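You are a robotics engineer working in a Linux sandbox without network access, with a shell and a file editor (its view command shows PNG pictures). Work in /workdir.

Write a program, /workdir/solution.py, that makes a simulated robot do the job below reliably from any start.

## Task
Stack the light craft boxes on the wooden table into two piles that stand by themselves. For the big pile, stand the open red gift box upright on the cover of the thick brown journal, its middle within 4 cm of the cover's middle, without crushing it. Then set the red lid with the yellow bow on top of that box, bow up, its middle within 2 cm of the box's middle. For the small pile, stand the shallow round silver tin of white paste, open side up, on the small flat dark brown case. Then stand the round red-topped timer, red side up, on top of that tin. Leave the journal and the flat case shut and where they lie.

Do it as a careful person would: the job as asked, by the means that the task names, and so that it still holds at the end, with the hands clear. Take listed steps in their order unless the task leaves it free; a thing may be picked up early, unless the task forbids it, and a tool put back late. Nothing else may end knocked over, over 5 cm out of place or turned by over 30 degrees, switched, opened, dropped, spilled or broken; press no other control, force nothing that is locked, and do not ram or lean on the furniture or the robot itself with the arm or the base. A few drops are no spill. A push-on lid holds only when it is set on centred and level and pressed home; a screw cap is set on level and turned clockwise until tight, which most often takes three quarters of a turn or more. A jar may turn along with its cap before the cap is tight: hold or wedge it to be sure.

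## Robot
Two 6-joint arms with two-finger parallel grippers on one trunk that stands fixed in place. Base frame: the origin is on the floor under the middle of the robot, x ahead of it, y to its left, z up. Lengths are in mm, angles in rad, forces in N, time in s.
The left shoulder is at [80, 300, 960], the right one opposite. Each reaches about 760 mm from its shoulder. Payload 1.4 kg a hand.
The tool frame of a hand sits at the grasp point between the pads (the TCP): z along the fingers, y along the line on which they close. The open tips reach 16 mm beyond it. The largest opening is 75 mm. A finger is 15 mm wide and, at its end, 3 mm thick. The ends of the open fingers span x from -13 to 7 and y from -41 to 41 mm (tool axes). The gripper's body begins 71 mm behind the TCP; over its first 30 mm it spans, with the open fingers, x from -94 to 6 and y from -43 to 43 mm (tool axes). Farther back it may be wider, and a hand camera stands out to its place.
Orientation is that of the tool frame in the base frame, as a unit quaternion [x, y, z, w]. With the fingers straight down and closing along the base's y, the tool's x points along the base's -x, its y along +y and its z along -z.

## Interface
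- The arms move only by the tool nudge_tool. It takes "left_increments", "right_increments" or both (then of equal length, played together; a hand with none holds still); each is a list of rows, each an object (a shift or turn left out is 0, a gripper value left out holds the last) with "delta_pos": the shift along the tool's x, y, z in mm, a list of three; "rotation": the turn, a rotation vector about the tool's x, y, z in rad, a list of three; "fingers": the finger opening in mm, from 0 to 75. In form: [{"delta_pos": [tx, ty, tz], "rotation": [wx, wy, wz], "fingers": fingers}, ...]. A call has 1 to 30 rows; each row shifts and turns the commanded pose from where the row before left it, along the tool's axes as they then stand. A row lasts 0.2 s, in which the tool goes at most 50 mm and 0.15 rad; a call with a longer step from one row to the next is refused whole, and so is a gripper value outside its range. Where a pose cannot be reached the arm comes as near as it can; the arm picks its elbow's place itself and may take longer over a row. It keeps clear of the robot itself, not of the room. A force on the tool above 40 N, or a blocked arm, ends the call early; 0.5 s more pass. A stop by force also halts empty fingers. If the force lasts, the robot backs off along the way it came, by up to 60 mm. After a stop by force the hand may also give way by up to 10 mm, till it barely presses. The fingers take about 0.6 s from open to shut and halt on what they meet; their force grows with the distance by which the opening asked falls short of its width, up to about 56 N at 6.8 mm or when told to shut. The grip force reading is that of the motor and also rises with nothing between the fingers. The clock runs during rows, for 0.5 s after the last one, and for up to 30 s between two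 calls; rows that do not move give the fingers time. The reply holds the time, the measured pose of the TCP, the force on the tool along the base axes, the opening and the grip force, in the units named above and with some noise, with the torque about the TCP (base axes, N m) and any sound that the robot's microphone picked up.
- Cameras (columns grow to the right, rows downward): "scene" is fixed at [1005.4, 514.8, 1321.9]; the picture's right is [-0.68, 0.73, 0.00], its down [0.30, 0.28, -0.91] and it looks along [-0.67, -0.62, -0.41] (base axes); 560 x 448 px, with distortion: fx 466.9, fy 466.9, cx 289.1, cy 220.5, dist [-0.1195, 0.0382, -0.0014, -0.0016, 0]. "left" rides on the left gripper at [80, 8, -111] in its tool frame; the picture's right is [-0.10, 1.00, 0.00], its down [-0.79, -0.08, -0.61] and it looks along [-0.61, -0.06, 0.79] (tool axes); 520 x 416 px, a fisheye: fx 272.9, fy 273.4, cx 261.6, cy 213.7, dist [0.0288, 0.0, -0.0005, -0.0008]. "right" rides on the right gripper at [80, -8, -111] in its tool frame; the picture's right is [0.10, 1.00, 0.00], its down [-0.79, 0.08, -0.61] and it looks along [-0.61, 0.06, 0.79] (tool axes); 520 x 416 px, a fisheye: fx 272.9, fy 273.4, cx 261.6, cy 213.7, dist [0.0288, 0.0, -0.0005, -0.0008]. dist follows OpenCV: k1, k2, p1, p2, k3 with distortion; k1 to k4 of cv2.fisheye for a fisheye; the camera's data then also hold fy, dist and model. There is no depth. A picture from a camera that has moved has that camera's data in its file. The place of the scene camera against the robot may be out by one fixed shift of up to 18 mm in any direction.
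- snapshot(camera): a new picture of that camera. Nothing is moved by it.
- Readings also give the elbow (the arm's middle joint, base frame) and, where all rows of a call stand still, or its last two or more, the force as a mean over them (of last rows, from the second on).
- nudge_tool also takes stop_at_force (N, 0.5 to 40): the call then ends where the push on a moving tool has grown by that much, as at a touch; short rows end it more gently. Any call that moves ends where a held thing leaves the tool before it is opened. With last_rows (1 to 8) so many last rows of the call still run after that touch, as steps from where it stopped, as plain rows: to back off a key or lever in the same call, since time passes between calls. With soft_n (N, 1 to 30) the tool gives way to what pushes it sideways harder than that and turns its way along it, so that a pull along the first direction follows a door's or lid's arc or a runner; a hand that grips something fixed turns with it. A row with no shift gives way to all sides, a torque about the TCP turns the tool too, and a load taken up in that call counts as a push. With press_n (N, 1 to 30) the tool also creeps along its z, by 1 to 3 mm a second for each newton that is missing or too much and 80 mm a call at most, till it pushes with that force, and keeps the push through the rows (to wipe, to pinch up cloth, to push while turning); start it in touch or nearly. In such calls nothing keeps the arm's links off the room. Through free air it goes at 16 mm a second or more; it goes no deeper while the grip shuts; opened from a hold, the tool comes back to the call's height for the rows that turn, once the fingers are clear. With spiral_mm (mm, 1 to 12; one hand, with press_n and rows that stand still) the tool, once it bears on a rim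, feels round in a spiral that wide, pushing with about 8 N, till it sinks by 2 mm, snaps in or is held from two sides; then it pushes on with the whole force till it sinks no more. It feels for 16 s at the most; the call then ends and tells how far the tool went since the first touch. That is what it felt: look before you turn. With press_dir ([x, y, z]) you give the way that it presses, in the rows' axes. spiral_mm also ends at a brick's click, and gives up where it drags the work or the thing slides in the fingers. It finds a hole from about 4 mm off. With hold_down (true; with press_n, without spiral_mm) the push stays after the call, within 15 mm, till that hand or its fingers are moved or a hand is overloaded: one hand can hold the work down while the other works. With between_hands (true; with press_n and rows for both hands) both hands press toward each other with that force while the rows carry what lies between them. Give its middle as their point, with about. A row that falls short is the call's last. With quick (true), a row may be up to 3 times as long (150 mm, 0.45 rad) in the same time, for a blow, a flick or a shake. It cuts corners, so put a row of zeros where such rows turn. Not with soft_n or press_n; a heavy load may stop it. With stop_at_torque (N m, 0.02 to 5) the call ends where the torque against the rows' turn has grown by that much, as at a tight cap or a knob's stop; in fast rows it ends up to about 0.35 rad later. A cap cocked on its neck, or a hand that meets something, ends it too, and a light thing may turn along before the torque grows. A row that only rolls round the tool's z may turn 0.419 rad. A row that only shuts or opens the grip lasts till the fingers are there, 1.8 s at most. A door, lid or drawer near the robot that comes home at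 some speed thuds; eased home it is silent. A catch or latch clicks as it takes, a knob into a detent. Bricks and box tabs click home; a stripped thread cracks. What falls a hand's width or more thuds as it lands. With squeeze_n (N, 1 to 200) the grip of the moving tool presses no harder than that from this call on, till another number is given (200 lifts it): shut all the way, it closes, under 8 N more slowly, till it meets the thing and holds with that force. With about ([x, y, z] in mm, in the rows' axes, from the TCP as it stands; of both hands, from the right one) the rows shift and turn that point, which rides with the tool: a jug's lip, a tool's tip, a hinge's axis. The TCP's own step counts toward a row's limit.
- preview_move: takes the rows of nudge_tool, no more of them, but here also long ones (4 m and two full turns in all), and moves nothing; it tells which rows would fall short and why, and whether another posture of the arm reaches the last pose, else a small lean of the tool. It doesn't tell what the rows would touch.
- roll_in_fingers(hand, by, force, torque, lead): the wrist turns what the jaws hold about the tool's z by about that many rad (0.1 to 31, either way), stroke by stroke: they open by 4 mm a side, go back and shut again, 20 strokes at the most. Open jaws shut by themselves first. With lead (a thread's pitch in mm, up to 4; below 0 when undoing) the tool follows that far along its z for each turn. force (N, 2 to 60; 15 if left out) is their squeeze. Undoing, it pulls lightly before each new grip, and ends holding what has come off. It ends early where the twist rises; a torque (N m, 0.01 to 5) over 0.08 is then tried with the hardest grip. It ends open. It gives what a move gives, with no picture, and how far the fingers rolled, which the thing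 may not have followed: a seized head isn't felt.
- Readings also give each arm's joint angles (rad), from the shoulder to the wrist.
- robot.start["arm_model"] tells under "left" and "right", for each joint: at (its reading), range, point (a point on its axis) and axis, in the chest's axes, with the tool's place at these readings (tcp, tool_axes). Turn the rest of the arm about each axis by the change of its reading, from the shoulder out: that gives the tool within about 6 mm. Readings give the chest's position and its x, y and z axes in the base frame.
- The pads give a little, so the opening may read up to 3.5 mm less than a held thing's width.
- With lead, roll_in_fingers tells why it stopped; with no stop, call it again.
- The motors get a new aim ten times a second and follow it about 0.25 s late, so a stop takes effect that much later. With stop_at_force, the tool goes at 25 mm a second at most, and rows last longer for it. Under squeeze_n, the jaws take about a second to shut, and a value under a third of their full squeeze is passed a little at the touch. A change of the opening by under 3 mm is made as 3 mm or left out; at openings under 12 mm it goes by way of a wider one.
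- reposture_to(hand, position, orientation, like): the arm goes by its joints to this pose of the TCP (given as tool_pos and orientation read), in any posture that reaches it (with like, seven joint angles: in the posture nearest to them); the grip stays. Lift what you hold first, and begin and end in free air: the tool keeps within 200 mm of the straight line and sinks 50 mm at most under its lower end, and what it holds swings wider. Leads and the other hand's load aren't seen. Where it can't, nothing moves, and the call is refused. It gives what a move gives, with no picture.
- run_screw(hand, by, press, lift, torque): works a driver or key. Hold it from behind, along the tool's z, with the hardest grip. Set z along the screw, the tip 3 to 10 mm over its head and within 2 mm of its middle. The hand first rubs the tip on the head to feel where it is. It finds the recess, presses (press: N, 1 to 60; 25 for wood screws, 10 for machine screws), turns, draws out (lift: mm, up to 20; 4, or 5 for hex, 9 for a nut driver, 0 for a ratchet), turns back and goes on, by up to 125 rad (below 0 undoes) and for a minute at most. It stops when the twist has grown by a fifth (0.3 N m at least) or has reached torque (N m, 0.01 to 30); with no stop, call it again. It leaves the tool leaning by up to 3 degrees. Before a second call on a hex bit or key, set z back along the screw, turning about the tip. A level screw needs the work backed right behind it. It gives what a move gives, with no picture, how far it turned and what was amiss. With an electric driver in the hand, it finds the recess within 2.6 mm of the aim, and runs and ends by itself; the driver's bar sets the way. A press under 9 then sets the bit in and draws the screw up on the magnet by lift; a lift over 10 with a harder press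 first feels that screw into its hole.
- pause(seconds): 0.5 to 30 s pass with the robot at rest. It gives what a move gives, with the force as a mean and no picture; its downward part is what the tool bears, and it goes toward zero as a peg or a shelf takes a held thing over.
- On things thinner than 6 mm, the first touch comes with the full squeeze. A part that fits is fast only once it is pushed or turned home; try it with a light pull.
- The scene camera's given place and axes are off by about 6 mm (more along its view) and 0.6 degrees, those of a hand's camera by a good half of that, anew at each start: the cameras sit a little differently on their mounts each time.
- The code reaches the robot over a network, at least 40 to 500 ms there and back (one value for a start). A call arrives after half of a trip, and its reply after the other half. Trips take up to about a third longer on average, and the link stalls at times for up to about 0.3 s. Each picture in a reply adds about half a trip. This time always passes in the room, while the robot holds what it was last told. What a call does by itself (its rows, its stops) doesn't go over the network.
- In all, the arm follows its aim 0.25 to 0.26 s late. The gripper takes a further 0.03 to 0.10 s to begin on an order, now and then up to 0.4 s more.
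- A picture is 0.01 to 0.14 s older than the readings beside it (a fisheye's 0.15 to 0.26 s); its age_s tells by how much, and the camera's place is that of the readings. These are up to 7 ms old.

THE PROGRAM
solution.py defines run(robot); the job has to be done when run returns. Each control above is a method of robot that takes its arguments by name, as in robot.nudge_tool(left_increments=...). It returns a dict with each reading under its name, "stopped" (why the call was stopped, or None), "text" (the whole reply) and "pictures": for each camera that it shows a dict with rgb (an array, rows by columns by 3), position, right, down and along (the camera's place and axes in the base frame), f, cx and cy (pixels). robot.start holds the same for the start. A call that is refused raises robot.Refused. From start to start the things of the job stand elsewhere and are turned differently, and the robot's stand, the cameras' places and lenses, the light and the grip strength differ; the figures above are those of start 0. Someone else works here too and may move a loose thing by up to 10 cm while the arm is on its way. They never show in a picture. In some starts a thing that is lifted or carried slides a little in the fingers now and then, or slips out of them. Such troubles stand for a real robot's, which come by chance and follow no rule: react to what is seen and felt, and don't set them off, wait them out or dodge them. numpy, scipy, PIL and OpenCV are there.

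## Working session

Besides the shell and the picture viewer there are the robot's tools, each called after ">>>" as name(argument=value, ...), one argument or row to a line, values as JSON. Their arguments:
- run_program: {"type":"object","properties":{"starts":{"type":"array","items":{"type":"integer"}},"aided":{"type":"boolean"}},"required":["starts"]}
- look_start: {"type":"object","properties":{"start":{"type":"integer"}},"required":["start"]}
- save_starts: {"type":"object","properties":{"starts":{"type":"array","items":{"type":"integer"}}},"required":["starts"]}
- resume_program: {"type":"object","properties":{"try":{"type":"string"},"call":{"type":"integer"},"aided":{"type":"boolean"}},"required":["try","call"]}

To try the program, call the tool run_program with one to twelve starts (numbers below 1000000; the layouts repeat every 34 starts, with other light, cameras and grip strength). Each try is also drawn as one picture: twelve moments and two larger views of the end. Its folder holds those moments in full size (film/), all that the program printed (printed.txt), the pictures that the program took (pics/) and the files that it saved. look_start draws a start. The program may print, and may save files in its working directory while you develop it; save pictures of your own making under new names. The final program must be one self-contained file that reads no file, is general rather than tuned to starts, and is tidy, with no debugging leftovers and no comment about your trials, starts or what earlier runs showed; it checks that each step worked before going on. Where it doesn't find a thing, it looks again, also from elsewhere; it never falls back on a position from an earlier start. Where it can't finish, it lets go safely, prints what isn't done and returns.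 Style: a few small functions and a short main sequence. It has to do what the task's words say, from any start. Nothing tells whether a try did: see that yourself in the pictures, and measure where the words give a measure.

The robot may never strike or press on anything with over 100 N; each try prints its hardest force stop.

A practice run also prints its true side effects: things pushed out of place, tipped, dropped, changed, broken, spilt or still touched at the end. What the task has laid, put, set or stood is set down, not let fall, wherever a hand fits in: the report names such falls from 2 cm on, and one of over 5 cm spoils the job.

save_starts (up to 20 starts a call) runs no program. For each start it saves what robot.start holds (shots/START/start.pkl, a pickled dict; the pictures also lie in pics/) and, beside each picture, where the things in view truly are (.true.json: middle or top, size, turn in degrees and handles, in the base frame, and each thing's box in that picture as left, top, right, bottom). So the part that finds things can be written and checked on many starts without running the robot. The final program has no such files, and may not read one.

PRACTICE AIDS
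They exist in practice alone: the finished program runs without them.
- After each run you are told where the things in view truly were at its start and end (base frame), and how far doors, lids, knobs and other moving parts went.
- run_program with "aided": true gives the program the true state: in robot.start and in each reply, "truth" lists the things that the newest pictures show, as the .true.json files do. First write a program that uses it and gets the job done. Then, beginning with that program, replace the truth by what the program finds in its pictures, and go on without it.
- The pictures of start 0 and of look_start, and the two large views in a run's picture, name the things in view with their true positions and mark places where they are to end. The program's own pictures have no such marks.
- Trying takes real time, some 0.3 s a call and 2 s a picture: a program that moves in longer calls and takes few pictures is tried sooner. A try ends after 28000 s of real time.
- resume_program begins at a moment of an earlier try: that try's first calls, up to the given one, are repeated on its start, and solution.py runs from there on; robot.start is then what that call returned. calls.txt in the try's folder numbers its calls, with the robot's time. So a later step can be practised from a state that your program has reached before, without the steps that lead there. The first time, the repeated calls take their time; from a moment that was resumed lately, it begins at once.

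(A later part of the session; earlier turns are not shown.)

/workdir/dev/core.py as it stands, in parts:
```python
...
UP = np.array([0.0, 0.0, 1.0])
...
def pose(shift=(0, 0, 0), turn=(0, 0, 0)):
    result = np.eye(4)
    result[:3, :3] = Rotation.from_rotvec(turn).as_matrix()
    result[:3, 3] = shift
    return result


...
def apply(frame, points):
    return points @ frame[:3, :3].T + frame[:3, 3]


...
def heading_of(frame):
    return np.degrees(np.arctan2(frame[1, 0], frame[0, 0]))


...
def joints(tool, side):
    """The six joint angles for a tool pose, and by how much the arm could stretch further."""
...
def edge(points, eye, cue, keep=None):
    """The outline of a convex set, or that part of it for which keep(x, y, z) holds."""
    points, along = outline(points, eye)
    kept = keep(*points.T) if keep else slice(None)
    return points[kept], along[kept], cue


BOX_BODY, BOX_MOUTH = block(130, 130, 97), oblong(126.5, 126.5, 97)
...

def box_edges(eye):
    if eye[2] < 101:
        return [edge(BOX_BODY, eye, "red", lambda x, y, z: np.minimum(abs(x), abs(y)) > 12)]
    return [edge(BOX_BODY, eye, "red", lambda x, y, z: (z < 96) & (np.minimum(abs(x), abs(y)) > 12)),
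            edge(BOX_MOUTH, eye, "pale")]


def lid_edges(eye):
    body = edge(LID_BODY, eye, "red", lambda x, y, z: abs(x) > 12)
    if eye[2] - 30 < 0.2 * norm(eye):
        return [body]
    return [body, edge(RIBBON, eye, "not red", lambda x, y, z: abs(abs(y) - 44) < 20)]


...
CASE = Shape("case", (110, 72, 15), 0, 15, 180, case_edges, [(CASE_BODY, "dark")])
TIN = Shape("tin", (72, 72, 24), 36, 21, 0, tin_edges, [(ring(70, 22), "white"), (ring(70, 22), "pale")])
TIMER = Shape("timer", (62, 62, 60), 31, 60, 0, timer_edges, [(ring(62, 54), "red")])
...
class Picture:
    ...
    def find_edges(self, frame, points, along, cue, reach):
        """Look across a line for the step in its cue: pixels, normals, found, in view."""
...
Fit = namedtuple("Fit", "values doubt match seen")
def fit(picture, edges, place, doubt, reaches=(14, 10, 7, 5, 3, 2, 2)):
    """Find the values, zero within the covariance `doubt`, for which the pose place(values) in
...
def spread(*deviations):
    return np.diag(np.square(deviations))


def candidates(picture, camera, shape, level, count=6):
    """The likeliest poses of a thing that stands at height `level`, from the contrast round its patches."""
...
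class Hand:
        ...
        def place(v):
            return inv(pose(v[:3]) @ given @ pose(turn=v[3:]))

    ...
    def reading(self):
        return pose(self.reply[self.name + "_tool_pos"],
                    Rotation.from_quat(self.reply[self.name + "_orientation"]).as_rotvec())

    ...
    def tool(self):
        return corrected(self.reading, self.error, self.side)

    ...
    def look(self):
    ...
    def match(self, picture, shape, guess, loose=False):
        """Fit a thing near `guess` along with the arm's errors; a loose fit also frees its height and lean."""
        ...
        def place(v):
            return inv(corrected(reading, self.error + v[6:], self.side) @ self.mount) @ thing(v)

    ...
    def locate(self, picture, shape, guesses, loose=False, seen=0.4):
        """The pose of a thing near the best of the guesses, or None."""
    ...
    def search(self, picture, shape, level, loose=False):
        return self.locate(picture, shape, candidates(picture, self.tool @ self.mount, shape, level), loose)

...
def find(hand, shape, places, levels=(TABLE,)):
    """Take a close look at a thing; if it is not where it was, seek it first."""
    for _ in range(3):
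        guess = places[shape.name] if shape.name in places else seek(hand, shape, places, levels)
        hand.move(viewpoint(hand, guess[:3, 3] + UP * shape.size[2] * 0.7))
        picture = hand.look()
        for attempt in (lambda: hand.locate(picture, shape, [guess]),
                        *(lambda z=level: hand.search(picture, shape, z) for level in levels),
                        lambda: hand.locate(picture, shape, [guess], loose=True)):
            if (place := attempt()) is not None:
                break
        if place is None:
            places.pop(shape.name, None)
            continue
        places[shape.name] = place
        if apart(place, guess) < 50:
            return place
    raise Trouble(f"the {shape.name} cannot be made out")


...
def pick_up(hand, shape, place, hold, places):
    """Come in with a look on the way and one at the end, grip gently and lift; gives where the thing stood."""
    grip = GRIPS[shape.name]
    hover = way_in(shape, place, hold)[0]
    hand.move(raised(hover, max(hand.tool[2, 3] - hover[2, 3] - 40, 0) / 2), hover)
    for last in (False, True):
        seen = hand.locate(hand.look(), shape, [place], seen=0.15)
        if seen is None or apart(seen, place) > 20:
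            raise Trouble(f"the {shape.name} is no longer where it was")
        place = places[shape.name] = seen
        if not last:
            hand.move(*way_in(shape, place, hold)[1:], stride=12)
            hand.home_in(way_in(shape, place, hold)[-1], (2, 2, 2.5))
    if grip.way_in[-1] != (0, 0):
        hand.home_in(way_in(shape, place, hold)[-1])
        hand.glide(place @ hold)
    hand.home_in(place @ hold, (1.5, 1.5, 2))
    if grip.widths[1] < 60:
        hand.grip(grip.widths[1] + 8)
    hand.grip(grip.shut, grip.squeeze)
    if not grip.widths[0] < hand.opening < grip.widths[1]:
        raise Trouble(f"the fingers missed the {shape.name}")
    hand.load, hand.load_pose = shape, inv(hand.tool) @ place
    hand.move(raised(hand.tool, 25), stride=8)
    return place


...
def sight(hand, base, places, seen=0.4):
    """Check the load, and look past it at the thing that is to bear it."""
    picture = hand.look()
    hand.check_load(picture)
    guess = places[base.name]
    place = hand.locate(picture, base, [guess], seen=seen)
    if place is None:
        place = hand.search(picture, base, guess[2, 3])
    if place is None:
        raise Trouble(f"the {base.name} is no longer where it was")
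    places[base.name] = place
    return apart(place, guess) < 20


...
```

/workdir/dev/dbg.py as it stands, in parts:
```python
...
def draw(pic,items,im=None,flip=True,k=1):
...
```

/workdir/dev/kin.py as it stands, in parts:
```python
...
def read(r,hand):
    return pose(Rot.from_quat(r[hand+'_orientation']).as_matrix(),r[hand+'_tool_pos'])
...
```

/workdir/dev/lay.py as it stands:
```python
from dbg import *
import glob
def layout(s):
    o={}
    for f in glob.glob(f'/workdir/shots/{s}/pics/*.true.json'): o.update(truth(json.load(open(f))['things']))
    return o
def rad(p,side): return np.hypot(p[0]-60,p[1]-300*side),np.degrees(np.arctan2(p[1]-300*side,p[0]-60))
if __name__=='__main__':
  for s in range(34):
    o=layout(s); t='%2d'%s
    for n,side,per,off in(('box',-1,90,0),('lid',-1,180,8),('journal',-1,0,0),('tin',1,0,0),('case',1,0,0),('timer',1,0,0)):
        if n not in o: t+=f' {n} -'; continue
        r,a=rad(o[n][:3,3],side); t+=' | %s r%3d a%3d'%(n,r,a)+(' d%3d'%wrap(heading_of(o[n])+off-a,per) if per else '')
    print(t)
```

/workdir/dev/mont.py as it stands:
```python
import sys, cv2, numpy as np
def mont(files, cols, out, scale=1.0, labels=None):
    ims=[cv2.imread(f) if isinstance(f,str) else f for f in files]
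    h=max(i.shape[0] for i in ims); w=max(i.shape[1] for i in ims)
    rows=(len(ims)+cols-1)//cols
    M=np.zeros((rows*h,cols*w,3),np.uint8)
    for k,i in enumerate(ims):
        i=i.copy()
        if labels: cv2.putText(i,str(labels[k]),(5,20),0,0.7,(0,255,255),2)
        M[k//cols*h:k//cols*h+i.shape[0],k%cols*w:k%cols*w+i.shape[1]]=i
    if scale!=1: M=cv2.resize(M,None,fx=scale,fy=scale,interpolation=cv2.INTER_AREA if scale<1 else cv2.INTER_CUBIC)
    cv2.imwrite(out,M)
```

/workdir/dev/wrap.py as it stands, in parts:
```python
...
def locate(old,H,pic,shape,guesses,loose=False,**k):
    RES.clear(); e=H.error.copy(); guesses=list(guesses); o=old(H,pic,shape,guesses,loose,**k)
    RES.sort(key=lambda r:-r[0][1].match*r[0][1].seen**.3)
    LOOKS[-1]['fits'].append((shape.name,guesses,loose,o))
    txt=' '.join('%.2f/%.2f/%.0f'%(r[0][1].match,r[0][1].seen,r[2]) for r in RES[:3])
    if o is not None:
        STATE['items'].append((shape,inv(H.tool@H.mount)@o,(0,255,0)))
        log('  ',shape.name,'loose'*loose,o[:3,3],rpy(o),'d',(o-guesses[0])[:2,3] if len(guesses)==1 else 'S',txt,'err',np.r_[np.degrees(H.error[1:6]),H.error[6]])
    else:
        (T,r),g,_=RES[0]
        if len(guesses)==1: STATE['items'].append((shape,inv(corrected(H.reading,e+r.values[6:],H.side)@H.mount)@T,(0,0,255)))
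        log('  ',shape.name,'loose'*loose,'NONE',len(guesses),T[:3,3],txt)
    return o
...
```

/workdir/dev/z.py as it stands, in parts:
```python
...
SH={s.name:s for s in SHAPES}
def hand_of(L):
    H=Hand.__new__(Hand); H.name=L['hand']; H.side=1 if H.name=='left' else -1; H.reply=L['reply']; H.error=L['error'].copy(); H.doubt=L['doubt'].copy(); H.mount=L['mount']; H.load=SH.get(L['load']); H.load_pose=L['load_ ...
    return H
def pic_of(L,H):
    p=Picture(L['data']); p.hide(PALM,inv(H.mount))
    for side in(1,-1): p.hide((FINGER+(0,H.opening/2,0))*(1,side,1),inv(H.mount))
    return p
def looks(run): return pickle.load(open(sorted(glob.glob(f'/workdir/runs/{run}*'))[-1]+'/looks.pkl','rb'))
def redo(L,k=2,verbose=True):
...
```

```bash
cd /workdir/dev; sed -n 275,480p core.py
```

```text
    def find_edges(self, frame, points, along, cue, reach):
        """Look across a line for the step in its cue: pixels, normals, found, in view."""
        centre = self.pixels(apply(frame, points))
        normal = (self.pixels(apply(frame, points + along / 2)) - centre)[:, ::-1] * (1, -1)
        normal /= norm(normal, axis=1, keepdims=True) + 1e-9
        offsets = np.arange(-reach - 2, reach + 2.1, 0.5)
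        line = centre[:, None] + normal[:, None] * offsets[:, None]
        value, shown = self.sample(self.cues[cue], line), self.shows(line)
        drop = ((value[:, :-4] - value[:, 4:]) * shown[:, 2:-2])[:, 2:-2]
        best = (drop * np.exp(-0.5 * (offsets[4:-4] / reach) ** 2)).argmax(1)
        rows = np.arange(len(best))
        colours = self.sample(self.colour, line)[rows[:, None], best[:, None] + np.arange(9)]
        change = colours[:, -1] - colours[:, 0]
        share = np.einsum("nkc,nc->nk", colours - colours[:, :1], change) / (norm(change, axis=1)[:, None] ** 2 + 1e-6)
        offset = offsets[best + 4] + np.clip(2.25 - share.sum(1) / 2, -1.5, 1.5)
        in_view = shown[:, len(offsets) // 2]
        return centre + normal * offset[:, None], normal, in_view & (drop[rows, best] > 0.1), in_view


# `match` is the share of the lines in view that lies on an edge, `seen` the share that is in view.
Fit = namedtuple("Fit", "values doubt match seen")


def fit(picture, edges, place, doubt, reaches=(14, 10, 7, 5, 3, 2, 2)):
    """Find the values, zero within the covariance `doubt`, for which the pose place(values) in
    the camera lays edges(eye) on the picture's edges."""
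    values, prior = np.zeros(len(doubt)), inv(doubt)
    for reach in reaches:
        frame = place(values)
        parts = [(points, *picture.find_edges(frame, points, along, cue, reach))
                 for points, along, cue in edges(inv(frame)[:3, 3]) if len(points)]
        points, pixels, normals, found, in_view = (np.concatenate(column) for column in zip(*parts))

        def misses(v):
            return np.sum((picture.pixels(apply(place(v), points)) - pixels) * normals, axis=1)

        miss = misses(values)
        slope = np.array([(misses(values + step) - miss) / 1e-4 for step in np.eye(len(values)) * 1e-4]).T
        change = np.zeros(len(values))
        for _ in range(6):
            weight = found * 0.5 / (reach * (1 + (4 * (miss + slope @ change) / reach) ** 2))
            doubt = inv(slope.T * weight @ slope + prior)
            change = -doubt @ (slope.T * weight @ miss + prior @ values)
        values = values + change
    pixels_per_mm = picture.data["f"] / norm(apply(frame, points), axis=1)
    on_edge = found & (abs(misses(values)) < np.maximum(1.2, 0.9 * pixels_per_mm))
    return Fit(values, doubt, on_edge.sum() / max(in_view.sum(), 1), in_view.mean())


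def spread(*deviations):
    return np.diag(np.square(deviations))


def candidates(picture, camera, shape, level, count=6):
    """The likeliest poses of a thing that stands at height `level`, from the contrast round its patches."""
    cell, margin = 4.0, 34
    xs, ys = np.arange(140, 1020, cell), np.arange(-680, 680, cell)
    grid = np.stack([*np.meshgrid(xs, ys, indexing="ij"), np.zeros((len(xs), len(ys)))], -1)
    headings = np.arange(0, shape.period or 1, 6)
    scores = np.zeros((len(headings), len(xs) - 2 * margin, len(ys) - 2 * margin), np.float32)

    def from_above(cue, z):
        pixels = picture.pixels(apply(inv(camera), grid + UP * (level + z)))
        flat = picture.sample(cv2.GaussianBlur(picture.cues[cue], (0, 0), 1.2), pixels)
        return np.where(picture.shows(pixels), flat, np.nan)

    def shifted(flat, point):
        i, j = np.rint(point[:2] / cell).astype(int)
        return flat[margin + i:i - margin, margin + j:j - margin]

    for points, cue in shape.patches:
        inside = from_above(cue, points[:, 2].max())
        outside = np.minimum(inside, from_above(cue, points[:, 2].min()))
        rim, along = outline(points, points.mean(0) + UP * 5000, 14.0)
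        outward = np.cross(UP, along) * 6
        for score, heading in zip(scores, headings):
            turn = level_pose(0, heading)
            for inner, outer in zip(apply(turn, rim - outward), apply(turn, rim + outward)):
                step = np.clip(shifted(inside, inner) - shifted(outside, outer), -0.35, 0.35)
                score += np.where(np.isnan(step), 0, step)
    for _ in range(count):
        k, i, j = np.unravel_index(scores.argmax(), scores.shape)
        yield level_pose((xs[i + margin], ys[j + margin], level), headings[k])
        alike = abs(wrap(headings - headings[k], shape.period or 1)) < 40
        scores[alike, max(i - 8, 0):i + 9, max(j - 8, 0):j + 9] = -np.inf


# ---------------------------------------------------------------- a hand

class Hand:
    """One arm with its camera. Its readings are corrected by what the camera sees."""

    def __init__(self, robot, name):
        self.robot, self.name, self.side = robot, name, 1 if name == "left" else -1
        self.reply = robot.start
        self.command = self.reading
        self.error, self.doubt = np.zeros(7), spread(0.001, 0.03, 0.03, 0.03, 0.03, 0.03, 4)
        self.load, self.load_pose = None, None
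        self.mount = self.find_mount(robot.start["pictures"][name])

    def find_mount(self, data):
        """The camera's pose in the tool's frame, set right by the outline of the open fingers."""
        given = np.eye(4)
        given[:3] = np.c_[data["right"], data["down"], data["along"], data["position"]]
        given = inv(self.reading) @ given
        given = pose(given[:3, 3], turn_between(np.eye(4), given))
        lines = [(np.linspace(a, b, 16), np.tile((b - a) / norm(b - a) * side, (16, 1)), "dark")
                 for side in (1, -1) for a, b in (FINGER_EDGES + (0, self.opening / 2, 0)) * (1, side, 1)]

        def place(v):
            return inv(pose(v[:3]) @ given @ pose(turn=v[3:]))

        result = fit(Picture(data), lambda eye: lines, place, spread(4, 4, 4, 0.003, 0.003, 0.003),
                     (20, 16, 12, 8, 5, 3, 2, 2))
        return inv(place(result.values)) if result.match > 0.6 else given

    @property
    def reading(self):
        return pose(self.reply[self.name + "_tool_pos"],
                    Rotation.from_quat(self.reply[self.name + "_orientation"]).as_rotvec())

    @property
    def opening(self):
        return self.reply[self.name + "_grip_width"]

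    @property
    def tool(self):
        return corrected(self.reading, self.error, self.side)

    def as_read(self, tool):
        return corrected(tool, -self.error, self.side)

    def bearing(self, place):
        x, y, _ = place[:3, 3] - arm_base(self.side)
        return np.degrees(np.arctan2(y, x))

    def reaches(self, *tools):
        for tool in tools:
            angles, slack = joints(self.as_read(tool), self.side)
            if slack < 2 or np.any(angles < LOWEST) or np.any(angles > HIGHEST):
                return False
        return True

    def send(self, rows, **options):
        for first in range(0, len(rows), 30):
            self.reply = self.robot.nudge_tool(**{self.name + "_increments": rows[first:first + 30]}, **options)
            if self.reply["stopped"] or "out of reach" in self.reply["text"]:
                self.command = self.reading
                raise Trouble(f"the {self.name} arm stopped short: {self.reply['stopped'] or 'out of reach'}")

    def steer(self, commands, stride):
        """Take the commanded pose along straight lines, `stride` mm a row, but not beyond the arm's stretch."""
        rows = []
        for goal in commands:
            start = self.command
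            length = max(norm((goal - start)[:3, 3]), 250 * norm(turn_between(start, goal)))
            for share in np.linspace(0, 1, int(length / stride) + 2)[1:]:
                after = blend(start, goal, share)
                angles, slack = joints(after, self.side)
                after[:3, 3] += pose(turn=UP * angles[0])[:3, 0] * min(slack, 0)
                rows.append({"delta_pos": (inv(self.command) @ after)[:3, 3].tolist(),
                             "rotation": turn_between(self.command, after).tolist()})
                self.command = after
        self.send(rows)

    def move(self, *tools, stride=25.0):
        self.steer([self.as_read(tool) for tool in tools], stride)

    def glide(self, *tools):
        """Move on slowly, keeping what the command makes up for friction."""
        lead = self.command @ inv(self.reading)
        self.steer([lead @ self.as_read(tool) for tool in tools], 8)

    def home_in(self, tool, within=(1.0, 1.0, 2.0)):
        """Make up for the joints' friction until the tool is at `tool`."""
        for _ in range(6):
            miss, turn = (tool - self.tool)[:3, 3], turn_between(self.tool, tool)
            if np.all(abs(miss) < within) and norm(turn) < 0.015:
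                return
            miss[2] *= abs(miss[2]) > within[2] / 2
            self.steer([pose(miss * 0.8) @ self.command @ pose(turn=turn * 0.6)], 8)
            if norm((self.command - self.reading)[:3, 3]) > 28:
                self.steer([self.reading], 8)
                raise Trouble(f"something is in the {self.name} hand's way")

    def lower(self, tool):
        """Sink until the load rests, which it should with the tool at `tool`; gives the height that is left."""
        still = 0
        while True:
            miss, before = (tool - self.tool)[:3, 3], self.reading[2, 3]
            if miss[2] > 5 or still >= 2 and (miss[2] > -4 or before - self.command[2, 3] > 18):
                return -miss[2]
            self.steer([pose((*miss[:2] * (0 if still else 0.4), -3.5)) @ self.command], 8)
            still = still + 1 if before - self.reading[2, 3] < 0.8 else 0

    def grip(self, opening, squeeze=200):
        self.send([{"fingers": opening}], squeeze_n=squeeze)

    def look(self):
        self.reply = self.robot.pause(seconds=0.5)
        picture = Picture(self.robot.snapshot(camera=self.name)["pictures"][self.name])
        picture.hide(PALM, inv(self.mount))
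        for side in (1, -1):
            picture.hide((FINGER + (0, self.opening / 2, 0)) * (1, side, 1), inv(self.mount))
        self.doubt = self.doubt + spread(0, 0.002, 0.002, 0.003, 0.003, 0.003, 1)
        return picture
```

```bash
cd /workdir/dev; cat dbg.py; cat ../runs/014*/log.txt | cut -c1-220 | head -70; python z.py 014 4,17
```

```text
import pickle,json,numpy as np,cv2
from core import *
np.set_printoptions(precision=1,suppress=True,linewidth=170)
NAMES={'keepsake box':BOX,'box lid':LID,'junk journal cover':JOURNAL,'ink pad':CASE,'tin of solid paste':TIN,'kitchen timer':TIMER}
def truth(things):
    o={}
    for t in things:
        if t['name'] in NAMES:
            c=t.get('centre',t.get('top')); z=t['foot_top_z'][0] if 'foot_top_z' in t else 800
            o[NAMES[t['name']].name]=pose((c[0],c[1],z),UP*np.radians(t['yaw']))
    return o
def draw(pic,items,im=None,flip=True,k=1):
    im=pic.data['rgb'][...,::-1].copy()
    im[cv2.morphologyEx(pic.hidden,cv2.MORPH_GRADIENT,np.ones((2,2),np.uint8))>0]=(255,0,255)
    if k!=1: im=cv2.resize(im,None,fx=k,fy=k,interpolation=cv2.INTER_CUBIC)
    for shape,C,col in items:
        for p,a,c in shape.edges(inv(C)[:3,3]):
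            for u in pic.pixels(apply(C,p)):
                u=((u+.5)*k-.5).round().astype(int); cv2.rectangle(im,tuple(u),tuple(u+1),col,-1)
    return cv2.rotate(im,cv2.ROTATE_180) if flip else im
class Fake:
    def __init__(s,start): s.start=start; s.q=[]
    def pause(s,seconds): return s.r
    def snapshot(s,camera): return s.s
look 1 note_things right call 4 t6 [ 298.6 -215.4 1096.9] w 75.1
     T e box [442, -335] y-65 t0 z800 | x lid [473, -75] y15 t0 z800
   lid  [479.5 -82.8 800. ] [-0.   0.  14.3] d S 0.97/1.00/0 0.77/1.00/0 0.56/1.00/0 err [-0.6 -0.2  0.   0.2  0.1  0.2]
   box  [ 436.1 -335.4  800. ] [-0.  -0.  23.7] d S 0.94/1.00/3 0.94/1.00/3 0.33/1.00/0 err [-0.2 -0.5  0.3  1.2  1.1  1.2]
   timer  [492.5 216.9 800. ] [-0.  0. -0.] d S 1.00/1.00/0 0.44/1.00/0 0.42/1.00/0 err [-0.4 -0.4  0.4  1.2  1.   1. ]
   tin  [422.7  70.2 800. ] [ 0. -0. -0.] d S 0.92/1.00/0 0.57/1.00/0 0.38/1.00/0 err [-0.3 -0.4  0.4  1.2  1.   1.1]
   case  [521.   95.7 800. ] [ 0.   0.  88.8] d S 1.00/1.00/0 0.45/1.00/0 0.44/1.00/0 err [-0.4 -0.3  0.4  1.1  1.   0.9]
   journal  [ 733.4 -156.1  800. ] [ 0. -0. 86.] d S 0.85/1.00/0 0.85/1.00/0 0.63/0.71/0 err [-0.4 -0.4  0.4  1.1  1.   0.9]
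look 2 find right call 7 t13 [ 632.6 -171.   921.1] w 75.1
     T e box [442, -335] y-65 t0 z800 | x lid [473, -75] y15 t0 z800
   journal  [ 740. -142.  800.] [-0.  -0.  86.7] d [ 6.6 14. ] 0.95/0.98/2 err [ 0.6 -0.9  0.1  1.2  0.4  1.1]
look 3 find right call 10 t17 [ 400.5 -324.9  995.8] w 75.1
     T e box [442, -335] y-65 t0 z800 | x lid [473, -75] y15 t0 z800
   box  [ 441.4 -333.7  800. ] [-0.  -0.  24.4] d [5.3 1.7] 0.99/0.96/1 err [ 0.5 -0.7  0.1  1.2  0.5  0.8]
PICK box tilt 64 heading 24 bearing -5
look 4 pick_up right call 13 t21 [ 346.7 -306.2  945.7] w 75.1
     T e box [442, -335] y-65 t0 z800 | x lid [473, -75] y15 t0 z800
   box  NONE 1 [ 448.8 -333.7  800. ] 0.66/0.73/2
PRINT Trying again: the box is no longer where it was.
look 5 find right call 19 t28 [ 401.8 -323.7  998.1] w 75.1
     T e box [442, -335] y-65 t0 z800 | x lid [473, -75] y15 t0 z800
   box  [ 441.3 -331.6  800. ] [-0.  -0.  24.6] d [-0.2  2.1] 0.99/0.98/0 err [ 0.5 -0.6  0.2  1.3  0.5  0.9]
PICK box tilt 64 heading 25 bearing -5
look 6 pick_up right call 22 t33 [ 346.8 -304.   946.1] w 75.1
     T e box [442, -335] y-65 t0 z800 | x lid [473, -75] y15 t0 z800
   box  NONE 1 [ 448.2 -333.1  800. ] 0.66/0.72/2
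PRINT Trying again: the box is no longer where it was.
look 7 find right call 28 t40 [ 402.  -322.1  998.6] w 75.1
     T e box [442, -335] y-65 t0 z800 | x lid [473, -75] y15 t0 z800
   box  [ 441.3 -331.4  800. ] [-0.1 -0.  24.6] d [0.  0.3] 0.98/0.99/0 err [ 0.5 -0.7  0.2  1.3  0.5  0.9]
PICK box tilt 64 heading 25 bearing -5
look 8 pick_up right call 31 t44 [ 346.7 -304.6  946.7] w 75.1
     T e box [442, -335] y-65 t0 z800 | x lid [473, -75] y15 t0 z800
   box  NONE 1 [ 448.6 -333.6  800. ] 0.66/0.73/2
PRINT Trying again: the box is no longer where it was.
look 9 find right call 37 t51 [ 401.2 -322.5  998.5] w 75.1
     T e box [442, -335] y-65 t0 z800 | x lid [473, -75] y15 t0 z800
   box  [ 441.3 -331.3  800. ] [-0.1 -0.  24.6] d [-0.1  0.1] 0.99/0.98/0 err [ 0.5 -0.7  0.1  1.3  0.5  0.9]
PICK box tilt 64 heading 25 bearing -5
look 10 pick_up right call 40 t55 [ 346.9 -303.9  945.9] w 75.1
     T e box [442, -335] y-65 t0 z800 | x lid [473, -75] y15 t0 z800
   box  NONE 1 [ 448.1 -333.1  800. ] 0.66/0.72/2
PRINT Trying again: the box is no longer where it was.
look 11 find right call 46 t62 [ 400.6 -320.8  998.1] w 75.1
     T e box [442, -335] y-65 t0 z800 | x lid [473, -75] y15 t0 z800
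   box  [ 441.  -331.4  800. ] [-0.1 -0.  24.6] d [-0.3 -0.1] 0.98/0.97/0 err [ 0.5 -0.6  0.2  1.3  0.5  1. ]
PICK box tilt 64 heading 25 bearing -5
look 12 pick_up right call 49 t66 [ 346.8 -303.9  946.6] w 75.1
     T e box [442, -335] y-65 t0 z800 | x lid [473, -75] y15 t0 z800
   box  NONE 1 [ 448.2 -332.9  800. ] 0.66/0.72/2
PRINT Trying again: the box is no longer where it was.
look 13 find right call 55 t74 [ 400.5 -320.2  998.8] w 75.1
     T e box [442, -335] y-65 t0 z800 | x lid [473, -75] y15 t0 z800
   box  [ 441.  -330.7  800. ] [-0.1 -0.  24.5] d [0.1 0.7] 0.99/0.99/0 err [ 0.5 -0.6  0.2  1.5  0.5  1. ]
PICK box tilt 64 heading 25 bearing -5
look 14 pick_up right call 58 t78 [ 346.4 -302.4  946.5] w 75.1
     T e box [442, -335] y-65 t0 z800 | x lid [473, -75] y15 t0 z800
   box  NONE 1 [ 447.6 -331.8  800. ] 0.67/0.72/2
PRINT Trying again: the box is no longer where it was.
look 15 find right call 64 t85 [ 400.6 -321.5  998.3] w 75.1
     T e box [442, -335] y-65 t0 z800 | x lid [473, -75] y15 t0 z800
   box  [ 440.9 -331.   800. ] [-0.1 -0.  24.5] d [-0.1 -0.3] 1.00/0.98/0 err [ 0.5 -0.6  0.2  1.4  0.5  1. ]
PRINT Not done: the box is not on the journal.
look 16 note_things left call 67 t88 [ 297.9  213.7 1099.1] w 75.1
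     T paste [416, 69] y168 t0 z800 | timer [480, 214] y154 t0 z800
   timer  [474.9 222.1 800. ] [ 0.  0. -0.] d S 1.00/1.00/1 0.41/1.00/0 0.34/1.00/0 err [-1.6 -0.9  0.2  0.  -0.1  1. ]
   tin  [408.7  76.1 800. ] [0. 0. 0.] d S 0.95/1.00/0 0.52/1.00/0 0.51/1.00/0 err [-1.7 -1.   0.3 -0.2 -0.2  1.1]
   case  [505.  105.3 800. ] [ 0.   0.  89.5] d S 1.00/1.00/0 0.63/1.00/0 0.47/1.00/0 err [-1.9 -0.9  0.2 -0.1 -0.   0.7]
look 17 find left call 70 t93 [467.6 111.3 945.8] w 75.1
     T paste [416, 69] y168 t0 z800 | timer [480, 214] y154 t0 z800
4 box 0.66/0.73 [ 448.8 -333.7  800. ]
17 case 0.21/1.00 [500.9 101.5 800. ]
```

View /workdir/dev/m.png

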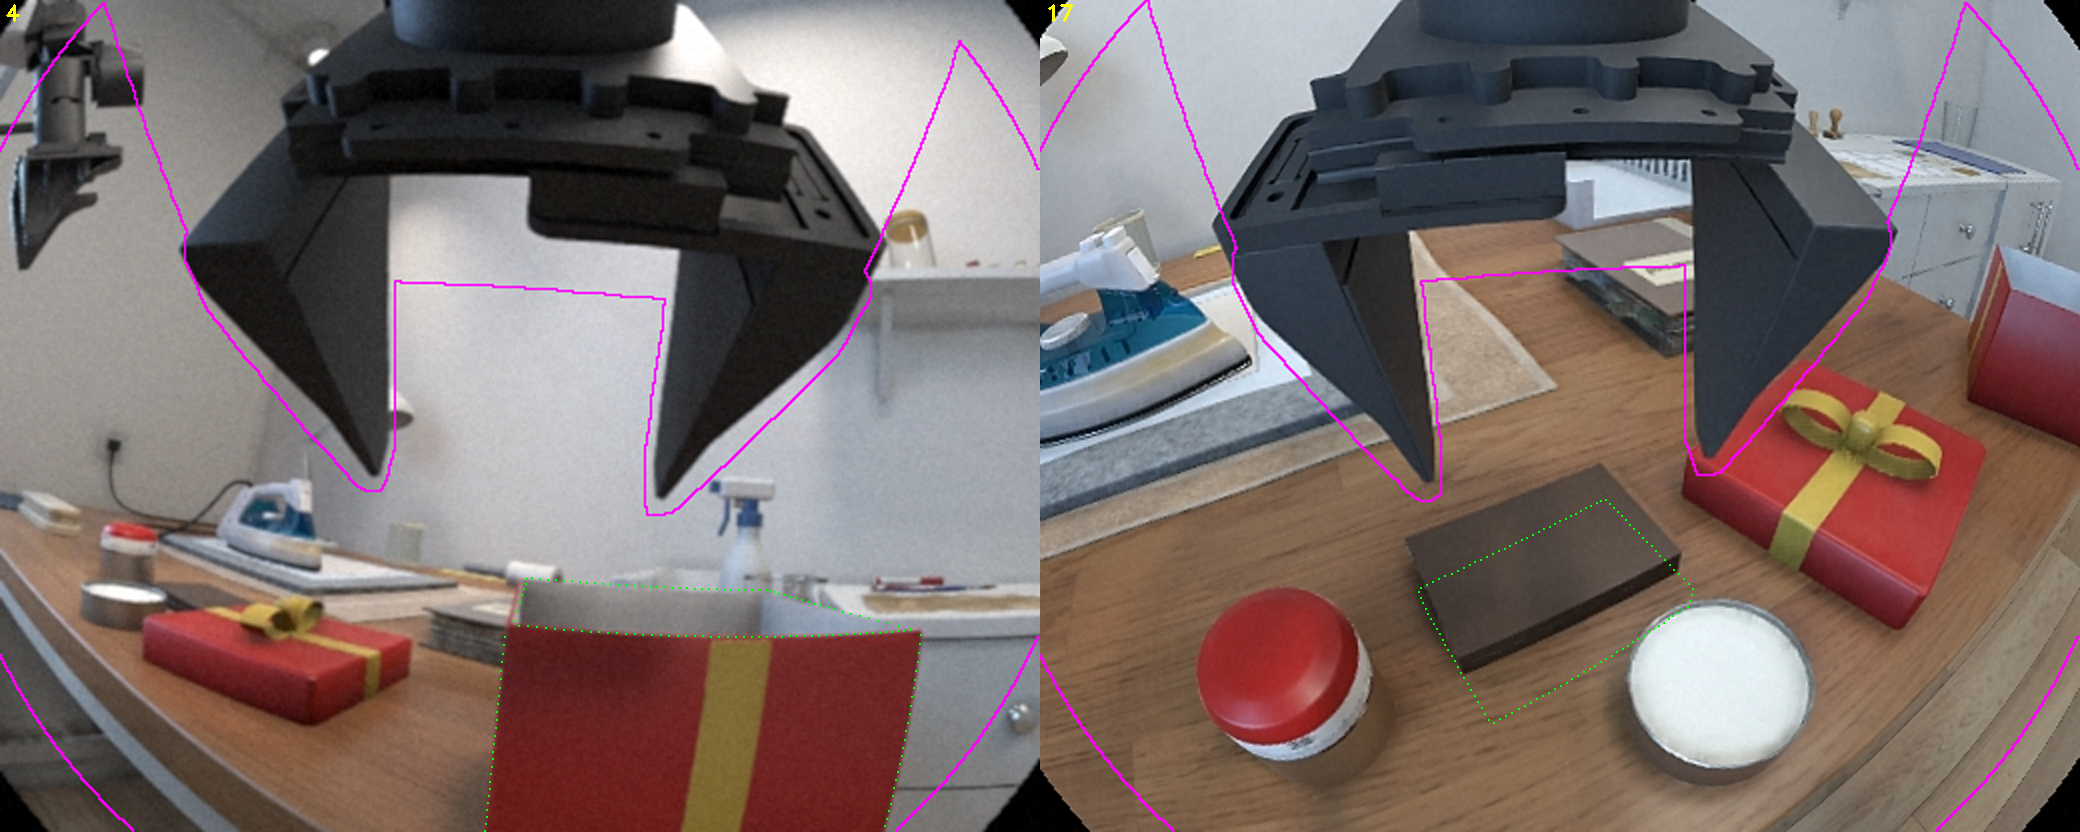

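```bash
cd /workdir/dev; sed -n 480,545p core.py; cat ../runs/014*/log.txt | cut -c1-220 | sed -n 68,100p
```

```text
        return picture

    def match(self, picture, shape, guess, loose=False):
        """Fit a thing near `guess` along with the arm's errors; a loose fit also frees its height and lean."""
        reading, rise, lean = self.reading, 15 if loose else 0.3, 0.15 if loose else 0.002

        def thing(v):
            return pose(v[:3]) @ guess @ pose(turn=v[3:6])

        def place(v):
            return inv(corrected(reading, self.error + v[6:], self.side) @ self.mount) @ thing(v)

        doubt = block_diag(spread(20, 20, rise, lean, lean, 0.2 if shape.period else 1e-4), self.doubt)
        result = fit(picture, shape.edges, place, doubt)
        return thing(result.values), result

    def locate(self, picture, shape, guesses, loose=False, seen=0.4):
        """The pose of a thing near the best of the guesses, or None."""
        matches = [self.match(picture, shape, guess, loose) for guess in guesses]
        matches = [(place, result) for place, result in matches if result.match > 0.72 and result.seen > seen
                   and result.values[6:] @ inv(self.doubt) @ result.values[6:] < 30]
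        if not matches:
            return None
        place, result = max(matches, key=lambda pair: pair[1].match * pair[1].seen ** 0.3)
        self.error, self.doubt = self.error + result.values[6:], result.doubt[6:, 6:]
        return place

    def search(self, picture, shape, level, loose=False):
        return self.locate(picture, shape, candidates(picture, self.tool @ self.mount, shape, level), loose)

    def check_load(self, picture):
        """Measure how the load sits in the fingers, and mask it in the picture."""
        shape, before = self.load, self.load_pose

        def held(v):
            return pose(v[:3], v[3:]) @ before

        result = fit(picture, shape.edges, lambda v: inv(self.mount) @ held(v), spread(3, 1, 3, 0.02, 0.04, 0.02))
        if result.match < 0.6 or result.seen < 0.1:
            raise Trouble(f"the {shape.name} does not sit right in the fingers")
        self.load_pose = held(result.values)
        picture.hide(block(*shape.size, shape.corner), inv(self.mount) @ self.load_pose)

    def holding(self, place):
        """The tool's pose that brings the load to `place`."""
        return place @ inv(self.load_pose)


# ---------------------------------------------------------------- finding things

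def overview(hand):
    return tool_pose((300, 215 * hand.side, 1100), -8 * hand.side, 25)


def viewpoint(hand, point, distance=260):
    """A pose from which the camera looks down at a point, past the fingertips and as steeply as it can."""
    heading = hand.bearing(pose(point))
    for further, tilt in product((0, 60, 120, 200), (15, 25, 35, 45, 55)):
        eye = point - (distance + further) * tool_pose(0, heading, tilt + 18)[:3, 2]
        tool = tool_pose(eye, heading, tilt) @ pose(-hand.mount[:3, 3])
        if hand.reaches(tool):
            return tool
    return overview(hand)


def note_things(hand, pile, places):
   case  [505.  105.3 800. ] [ 0.   0.  89.5] d S 1.00/1.00/0 0.63/1.00/0 0.47/1.00/0 err [-1.9 -0.9  0.2 -0.1 -0.   0.7]
look 17 find left call 70 t93 [467.6 111.3 945.8] w 75.1
     T paste [416, 69] y168 t0 z800 | timer [480, 214] y154 t0 z800
   case  NONE 1 [500.9 101.5 800. ] 0.21/1.00/0
   case  NONE 6 [432.7 -81.  800. ] 0.50/1.00/0 0.47/1.00/1 0.37/1.00/0
   case loose NONE 1 [495.3 103.6 819.1] 0.37/1.00/0
look 18 seek left call 73 t97 [ 300.3  213.7 1097.7] w 75.1
     T paste [416, 69] y168 t0 z800 | timer [480, 214] y154 t0 z800
   case  [507.4 105.6 800. ] [ 0.   0.  89.6] d S 1.00/1.00/0 0.68/1.00/0 0.48/1.00/0 err [-2.  -0.7  0.   0.   0.1  0.1]
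look 19 find left call 76 t101 [471.4 113.1 943.8] w 75.1
     T paste [416, 69] y168 t0 z800 | timer [480, 214] y154 t0 z800
   case  NONE 1 [501.2 103.  800. ] 0.22/1.00/0
   case  NONE 6 [431.8 -80.  800. ] 0.50/1.00/0 0.44/0.92/0 0.37/1.00/0
   case loose NONE 1 [495.9 103.6 817.7] 0.34/1.00/0
look 20 seek left call 79 t106 [ 300.7  211.9 1096.1] w 75.1
     T paste [416, 69] y168 t0 z800 | timer [480, 214] y154 t0 z800
   case  [507.7 106.9 800. ] [ 0.  -0.  89.5] d S 1.00/1.00/0 0.67/1.00/0 0.50/1.00/0 err [-2.1 -0.6 -0.   0.1  0.2 -0.4]
look 21 find left call 82 t110 [469.  112.3 943.7] w 75.1
     T paste [416, 69] y168 t0 z800 | timer [480, 214] y154 t0 z800
   case  NONE 1 [507.2 105.4 800. ] 0.19/1.00/0
   case  NONE 6 [432.4 -79.  800. ] 0.52/1.00/0 0.43/0.89/0 0.37/1.00/0
   case loose NONE 1 [509.1 105.4 823.1] 0.63/1.00/0
PRINT Trying again: the case cannot be made out.
look 22 seek left call 88 t118 [ 303.3  212.8 1100.8] w 75.1
     T paste [416, 69] y168 t0 z800 | timer [480, 214] y154 t0 z800
   case  [507.4 107.7 800. ] [ 0.   0.  89.3] d S 1.00/1.00/0 0.61/1.00/0 0.49/1.00/0 err [-2.2 -0.5 -0.1  0.2  0.3 -0.8]
look 23 find left call 91 t122 [469.9 112.1 943.3] w 75.1
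     T paste [416, 69] y168 t0 z800 | timer [480, 214] y154 t0 z800
   case  NONE 1 [508.7  93.9 800. ] 0.22/1.00/0
   case  NONE 6 [432.1 -79.5 800. ] 0.49/1.00/0 0.37/1.00/0 0.38/0.92/0
   case loose NONE 1 [500.5 104.7 824.1] 0.36/1.00/0
look 24 seek left call 94 t126 [ 299.4  213.6 1096.1] w 75.1
     T paste [416, 69] y168 t0 z800 | timer [480, 214] y154 t0 z800
```

```bash
cd /workdir/dev; cat > t6.py <<'E'
from z import *
from lay import layout
import sys
A=looks(sys.argv[1]); P=layout(int(sys.argv[2]))
ims=[]
for n in [int(x) for x in sys.argv[3].split(',')]:
    L=A[n-1]; H=hand_of(L); p=pic_of(L,H)
    print('look',n,'read',H.reading[:3,3],'mount',H.mount[:3,3],np.degrees(joints(H.reading,H.side)[0]))
    it=[(SH[k],inv(H.reading@H.mount)@P[k],(0,255,0)) for k in P]
    ims.append(draw(p,it,k=2))
    for c in candidates(p,H.tool@H.mount,CASE,800):
        T,r=H.match(p,CASE,c); print('   ',c[:3,3],heading_of(c),T[:3,3],'%.2f'%r.match)
mont(ims,2,'m.png')
E
python t6.py 014 8 16,17; python -c "
from lay import *
print({k:v[:3,3] for k,v in layout(8).items()})"
```

```text
look 16 read [ 297.9  213.7 1099.1] mount [  81.4   11.6 -112.2] [-21.4 -10.7  86.9  79.8   5.3 -11.9]
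    [472. 120. 800.] 89.99999999999999 [503.5 108.  800. ] 1.00
    [396. -28. 800.] 108.0 [405.  -43.7 800. ] 0.37
    [652. 464. 800.] 89.99999999999999 [651.1 457.3 800. ] 0.54
    [ 376. -232.  800.] 36.0 [ 377.  -234.5  800. ] 0.52
    [344. -32. 800.] 89.99999999999999 [348.7 -40.6 800. ] 0.37
    [756. 420. 800.] 72.0 [759.4 421.4 800. ] 0.43
look 17 read [464.5 113.  926.9] mount [  81.4   11.6 -112.2] [-24.8  38.2  64.7  64.3   0.5  -1.6]
    [728. -84. 800.] 0.0 [739.9 -89.4 800. ] 0.35
    [728. 264. 800.] 89.99999999999999 [741.5 268.1 800. ] 0.37
    [428. -64. 800.] 102.0 [432.7 -81.  800. ] 0.50
    [456.   0. 800.] 29.999999999999996 [444.3   2.7 800. ] 0.32
    [744. 332. 800.] 12.0 [759.8 334.4 800. ] 0.27
    [ 452. -304.  800.] 114.00000000000001 [ 462.6 -326.1  800. ] 0.47
{'box': array([ 442., -335.,  800.]), 'journal': array([ 736., -145.,  800.]), 'lid': array([473., -75., 800.]), 'tin': array([416.,  69., 800.]), 'case': array([514.,  97., 800.]), 'timer': array([480., 214., 800.])}
```

View /workdir/dev/m.png

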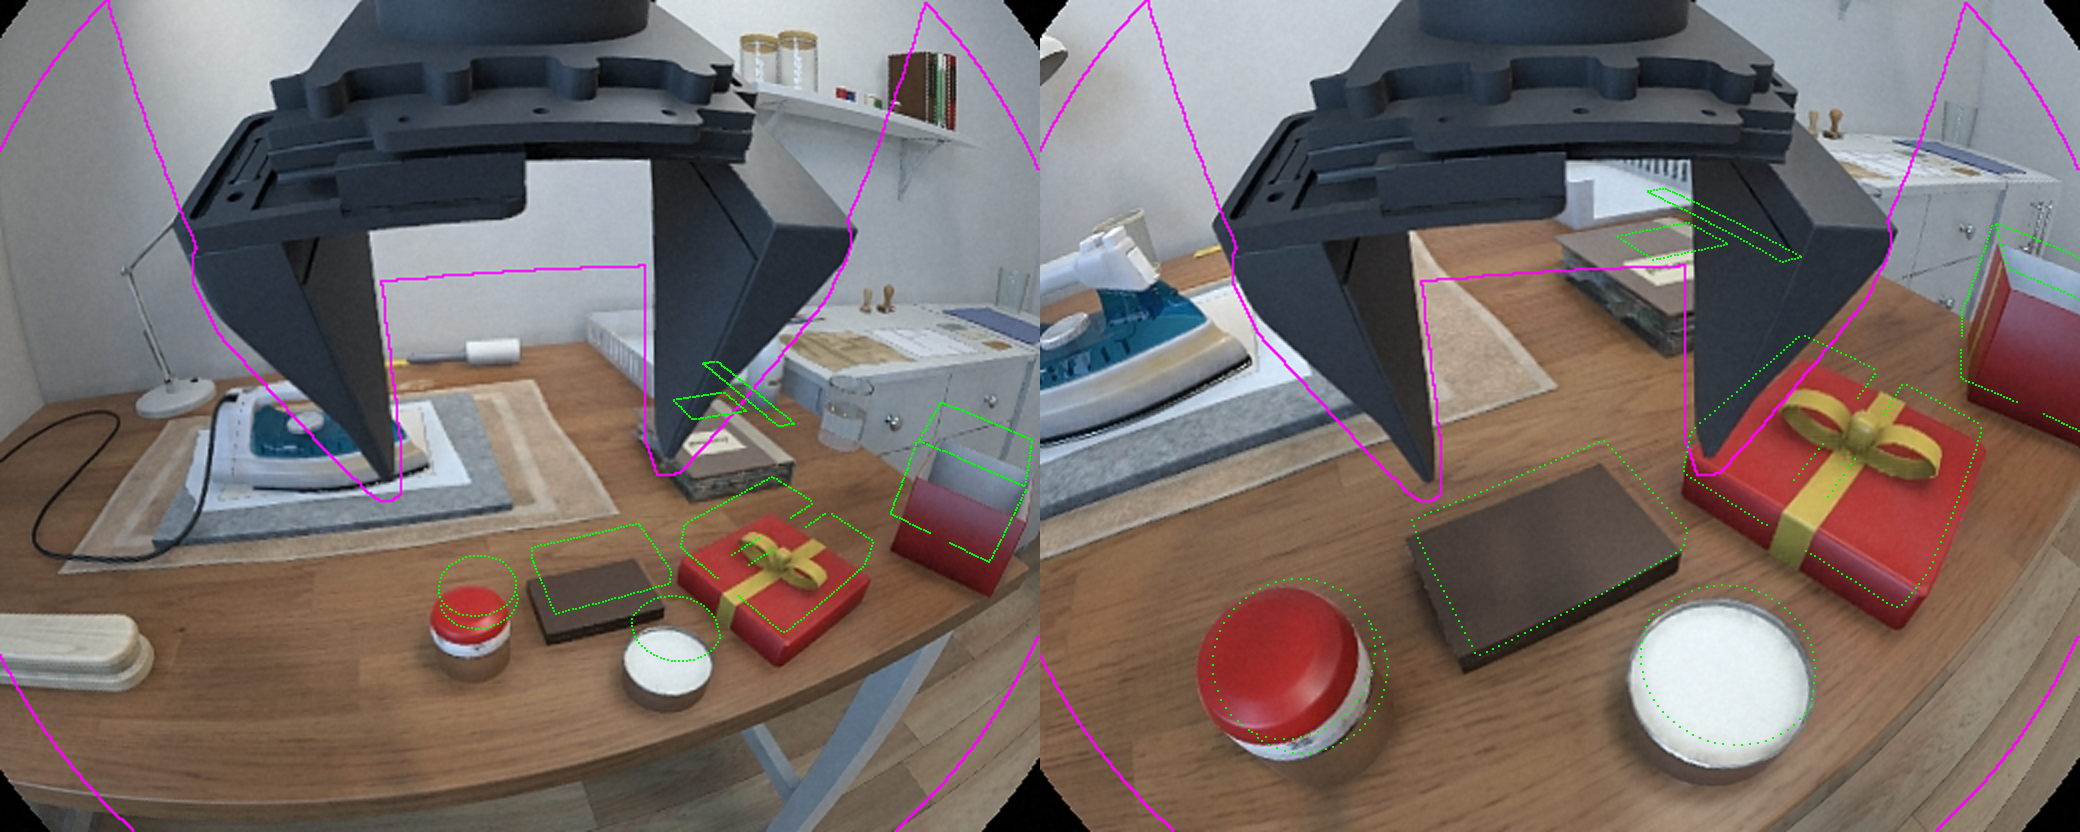

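```bash
cd /workdir/dev; cp core.py core_old.py; python - <<'E'
s=open('core.py').read()
old=s[s.index('def fit(picture'):s.index('def spread(')]
new='''def fit(picture, edges, place, doubt, reaches=(14, 10, 7, 5, 3, 2, 2)):
    """Find the values, zero within the covariance `doubt`, for which the pose place(values) in
    the camera lays edges(eye) on the picture's edges. One more value takes up the blur's swelling."""
    values, prior = np.zeros(len(doubt) + 1), inv(block_diag(doubt, spread(0.5)))
    for reach in reaches:
        frame = place(values[:-1])
        parts = [(points, *picture.find_edges(frame, points, along, cue, reach))
                 for points, along, cue in edges(inv(frame)[:3, 3]) if len(points)]
        points, pixels, normals, found, in_view = (np.concatenate(column) for column in zip(*parts))

        def misses(v):
            return np.sum((picture.pixels(apply(place(v[:-1]), points)) - pixels) * normals, axis=1) + v[-1]

        miss = misses(values)
        slope = np.array([(misses(values + step) - miss) / 1e-4 for step in np.eye(len(values)) * 1e-4]).T
        change = np.zeros(len(values))
        for _ in range(6):
            weight = found * 0.5 / (reach * (1 + (4 * (miss + slope @ change) / reach) ** 2))
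            doubt = inv(slope.T * weight @ slope + prior)
            change = -doubt @ (slope.T * weight @ miss + prior @ values)
        values = values + change
    pixels_per_mm = picture.data["f"] / norm(apply(frame, points), axis=1)
    on_edge = found & (abs(misses(values)) < np.maximum(1.2, 0.9 * pixels_per_mm))
    return Fit(values[:-1], doubt[:-1, :-1], on_edge.sum() / max(in_view.sum(), 1), in_view.mean())


'''
s=s.replace(old,new)
old=s[s.index('def box_edges'):s.index('def lid_edges')]
new='''def box_edges(eye):
    """Seen from low down, the grey inside stands against the grey room, so only the near rim counts."""
    walls = edge(BOX_BODY, eye, "red", lambda x, y, z: ((z < 96) | (eye[2] < 101)) & (np.minimum(abs(x), abs(y)) > 12))
    if eye[2] < 101:
        return [walls]

    def near_rim(x, y, z):
        return np.where(abs(x) > abs(y), eye[0] * np.sign(x), eye[1] * np.sign(y)) > 70

    return [walls, edge(BOX_MOUTH, eye, "pale", near_rim if eye[2] - 97 < 0.45 * norm(eye[:2]) else None)]


'''
s=s.replace(old,new)
old=s[s.index('    def search(self'):s.index('    def check_load')]
new='''    def locate_near(self, picture, shape, guess, loose=False, seen=0.4):
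        steps = [(0, 0), (12, 0), (-12, 0), (0, 12), (0, -12), (20, 20), (20, -20), (-20, 20), (-20, -20)]
        return self.locate(picture, shape, [pose((x, y, 0)) @ guess for x, y in steps], loose, seen)

'''+old
s=s.replace(old,new)
s=s.replace("hand.locate(picture, shape, [guess]),","hand.locate_near(picture, shape, guess),")
s=s.replace("hand.locate(picture, shape, [guess], loose=True)","hand.locate_near(picture, shape, guess, loose=True)")
s=s.replace("hand.locate(hand.look(), shape, [place], seen=0.15)","hand.locate_near(hand.look(), shape, place, seen=0.15)")
s=s.replace("hand.locate(picture, base, [guess], seen=seen)","hand.locate_near(picture, base, guess, seen=seen)")
s=s.replace("outward = np.cross(UP, along) * 6","outward = np.cross(UP, along) * 8")
open('core.py','w').write(s)
w=open('wrap.py').read()
w=w.replace("if len(guesses)==1 else 'S'","if len(guesses)==9 else 'S'").replace("if len(guesses)==1: STATE","if len(guesses)==9: STATE")
open('wrap.py','w').write(w)
E
cat > t7.py <<'E'
from z import *
import time
A=looks('014')
L=A[15]; H=hand_of(L); p=pic_of(L,H); P={}
for sh in (TIMER,TIN,CASE):
    P[sh.name]=H.search(p,sh,800); print(sh.name,P[sh.name][:3,3],np.degrees(H.error[1:6]),H.error[6])
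L=A[16]; e,d=H.error,H.doubt; H=hand_of(L); H.error,H.doubt=e,d; p=pic_of(L,H)
print([c[:2,3] for c in candidates(p,H.tool@H.mount,CASE,800)])
t=time.time(); print(H.locate_near(p,CASE,P['case'])[:3,3],np.degrees(H.error[1:6]),H.error[6],time.time()-t)
redo(A[3])
E
python t7.py
```

```text
timer [468.5 222.9 800. ] [-1.2 -0.6  0.1  0.  -0. ] 0.6896860687356992
tin [403.9  78.6 800. ] [-1.5 -0.7  0.3 -0.2 -0.2] 0.9189970581526837
case [498.9 107.5 800. ] [-1.8 -0.7  0.3 -0.1 -0.1] 0.6311571718946932
[array([720., -80.]), array([716., 264.]), array([736., 300.]), array([524., 100.]), array([452.,  12.]), array([424., -60.])]
[519.8  97.  800. ] [-0.4 -0.9 -0.7 -0.2 -0.4] -0.2502316961119465 0.27628231048583984
4 box 1.00/0.64 [ 450.3 -334.4  800. ]
```

```bash
cd /workdir/dev; sed -i 's/shape, level, count=6)/shape, level, count=10)/' core.py; cat > lg.sh <<'E'
#!/bin/bash
# lg.sh RUN [pattern] : compact log
f=$(ls -d /workdir/runs/$1* | tail -1)/log.txt
sed -E 's/ +/ /g; s/\[ /[/g; s/\. / /g; s/\.\]/]/g' $f | cut -c1-${W:-175}
E
chmod +x lg.sh; ls ../runs | tail -3
```

```text
012_start8
013_start0
014_start8
```

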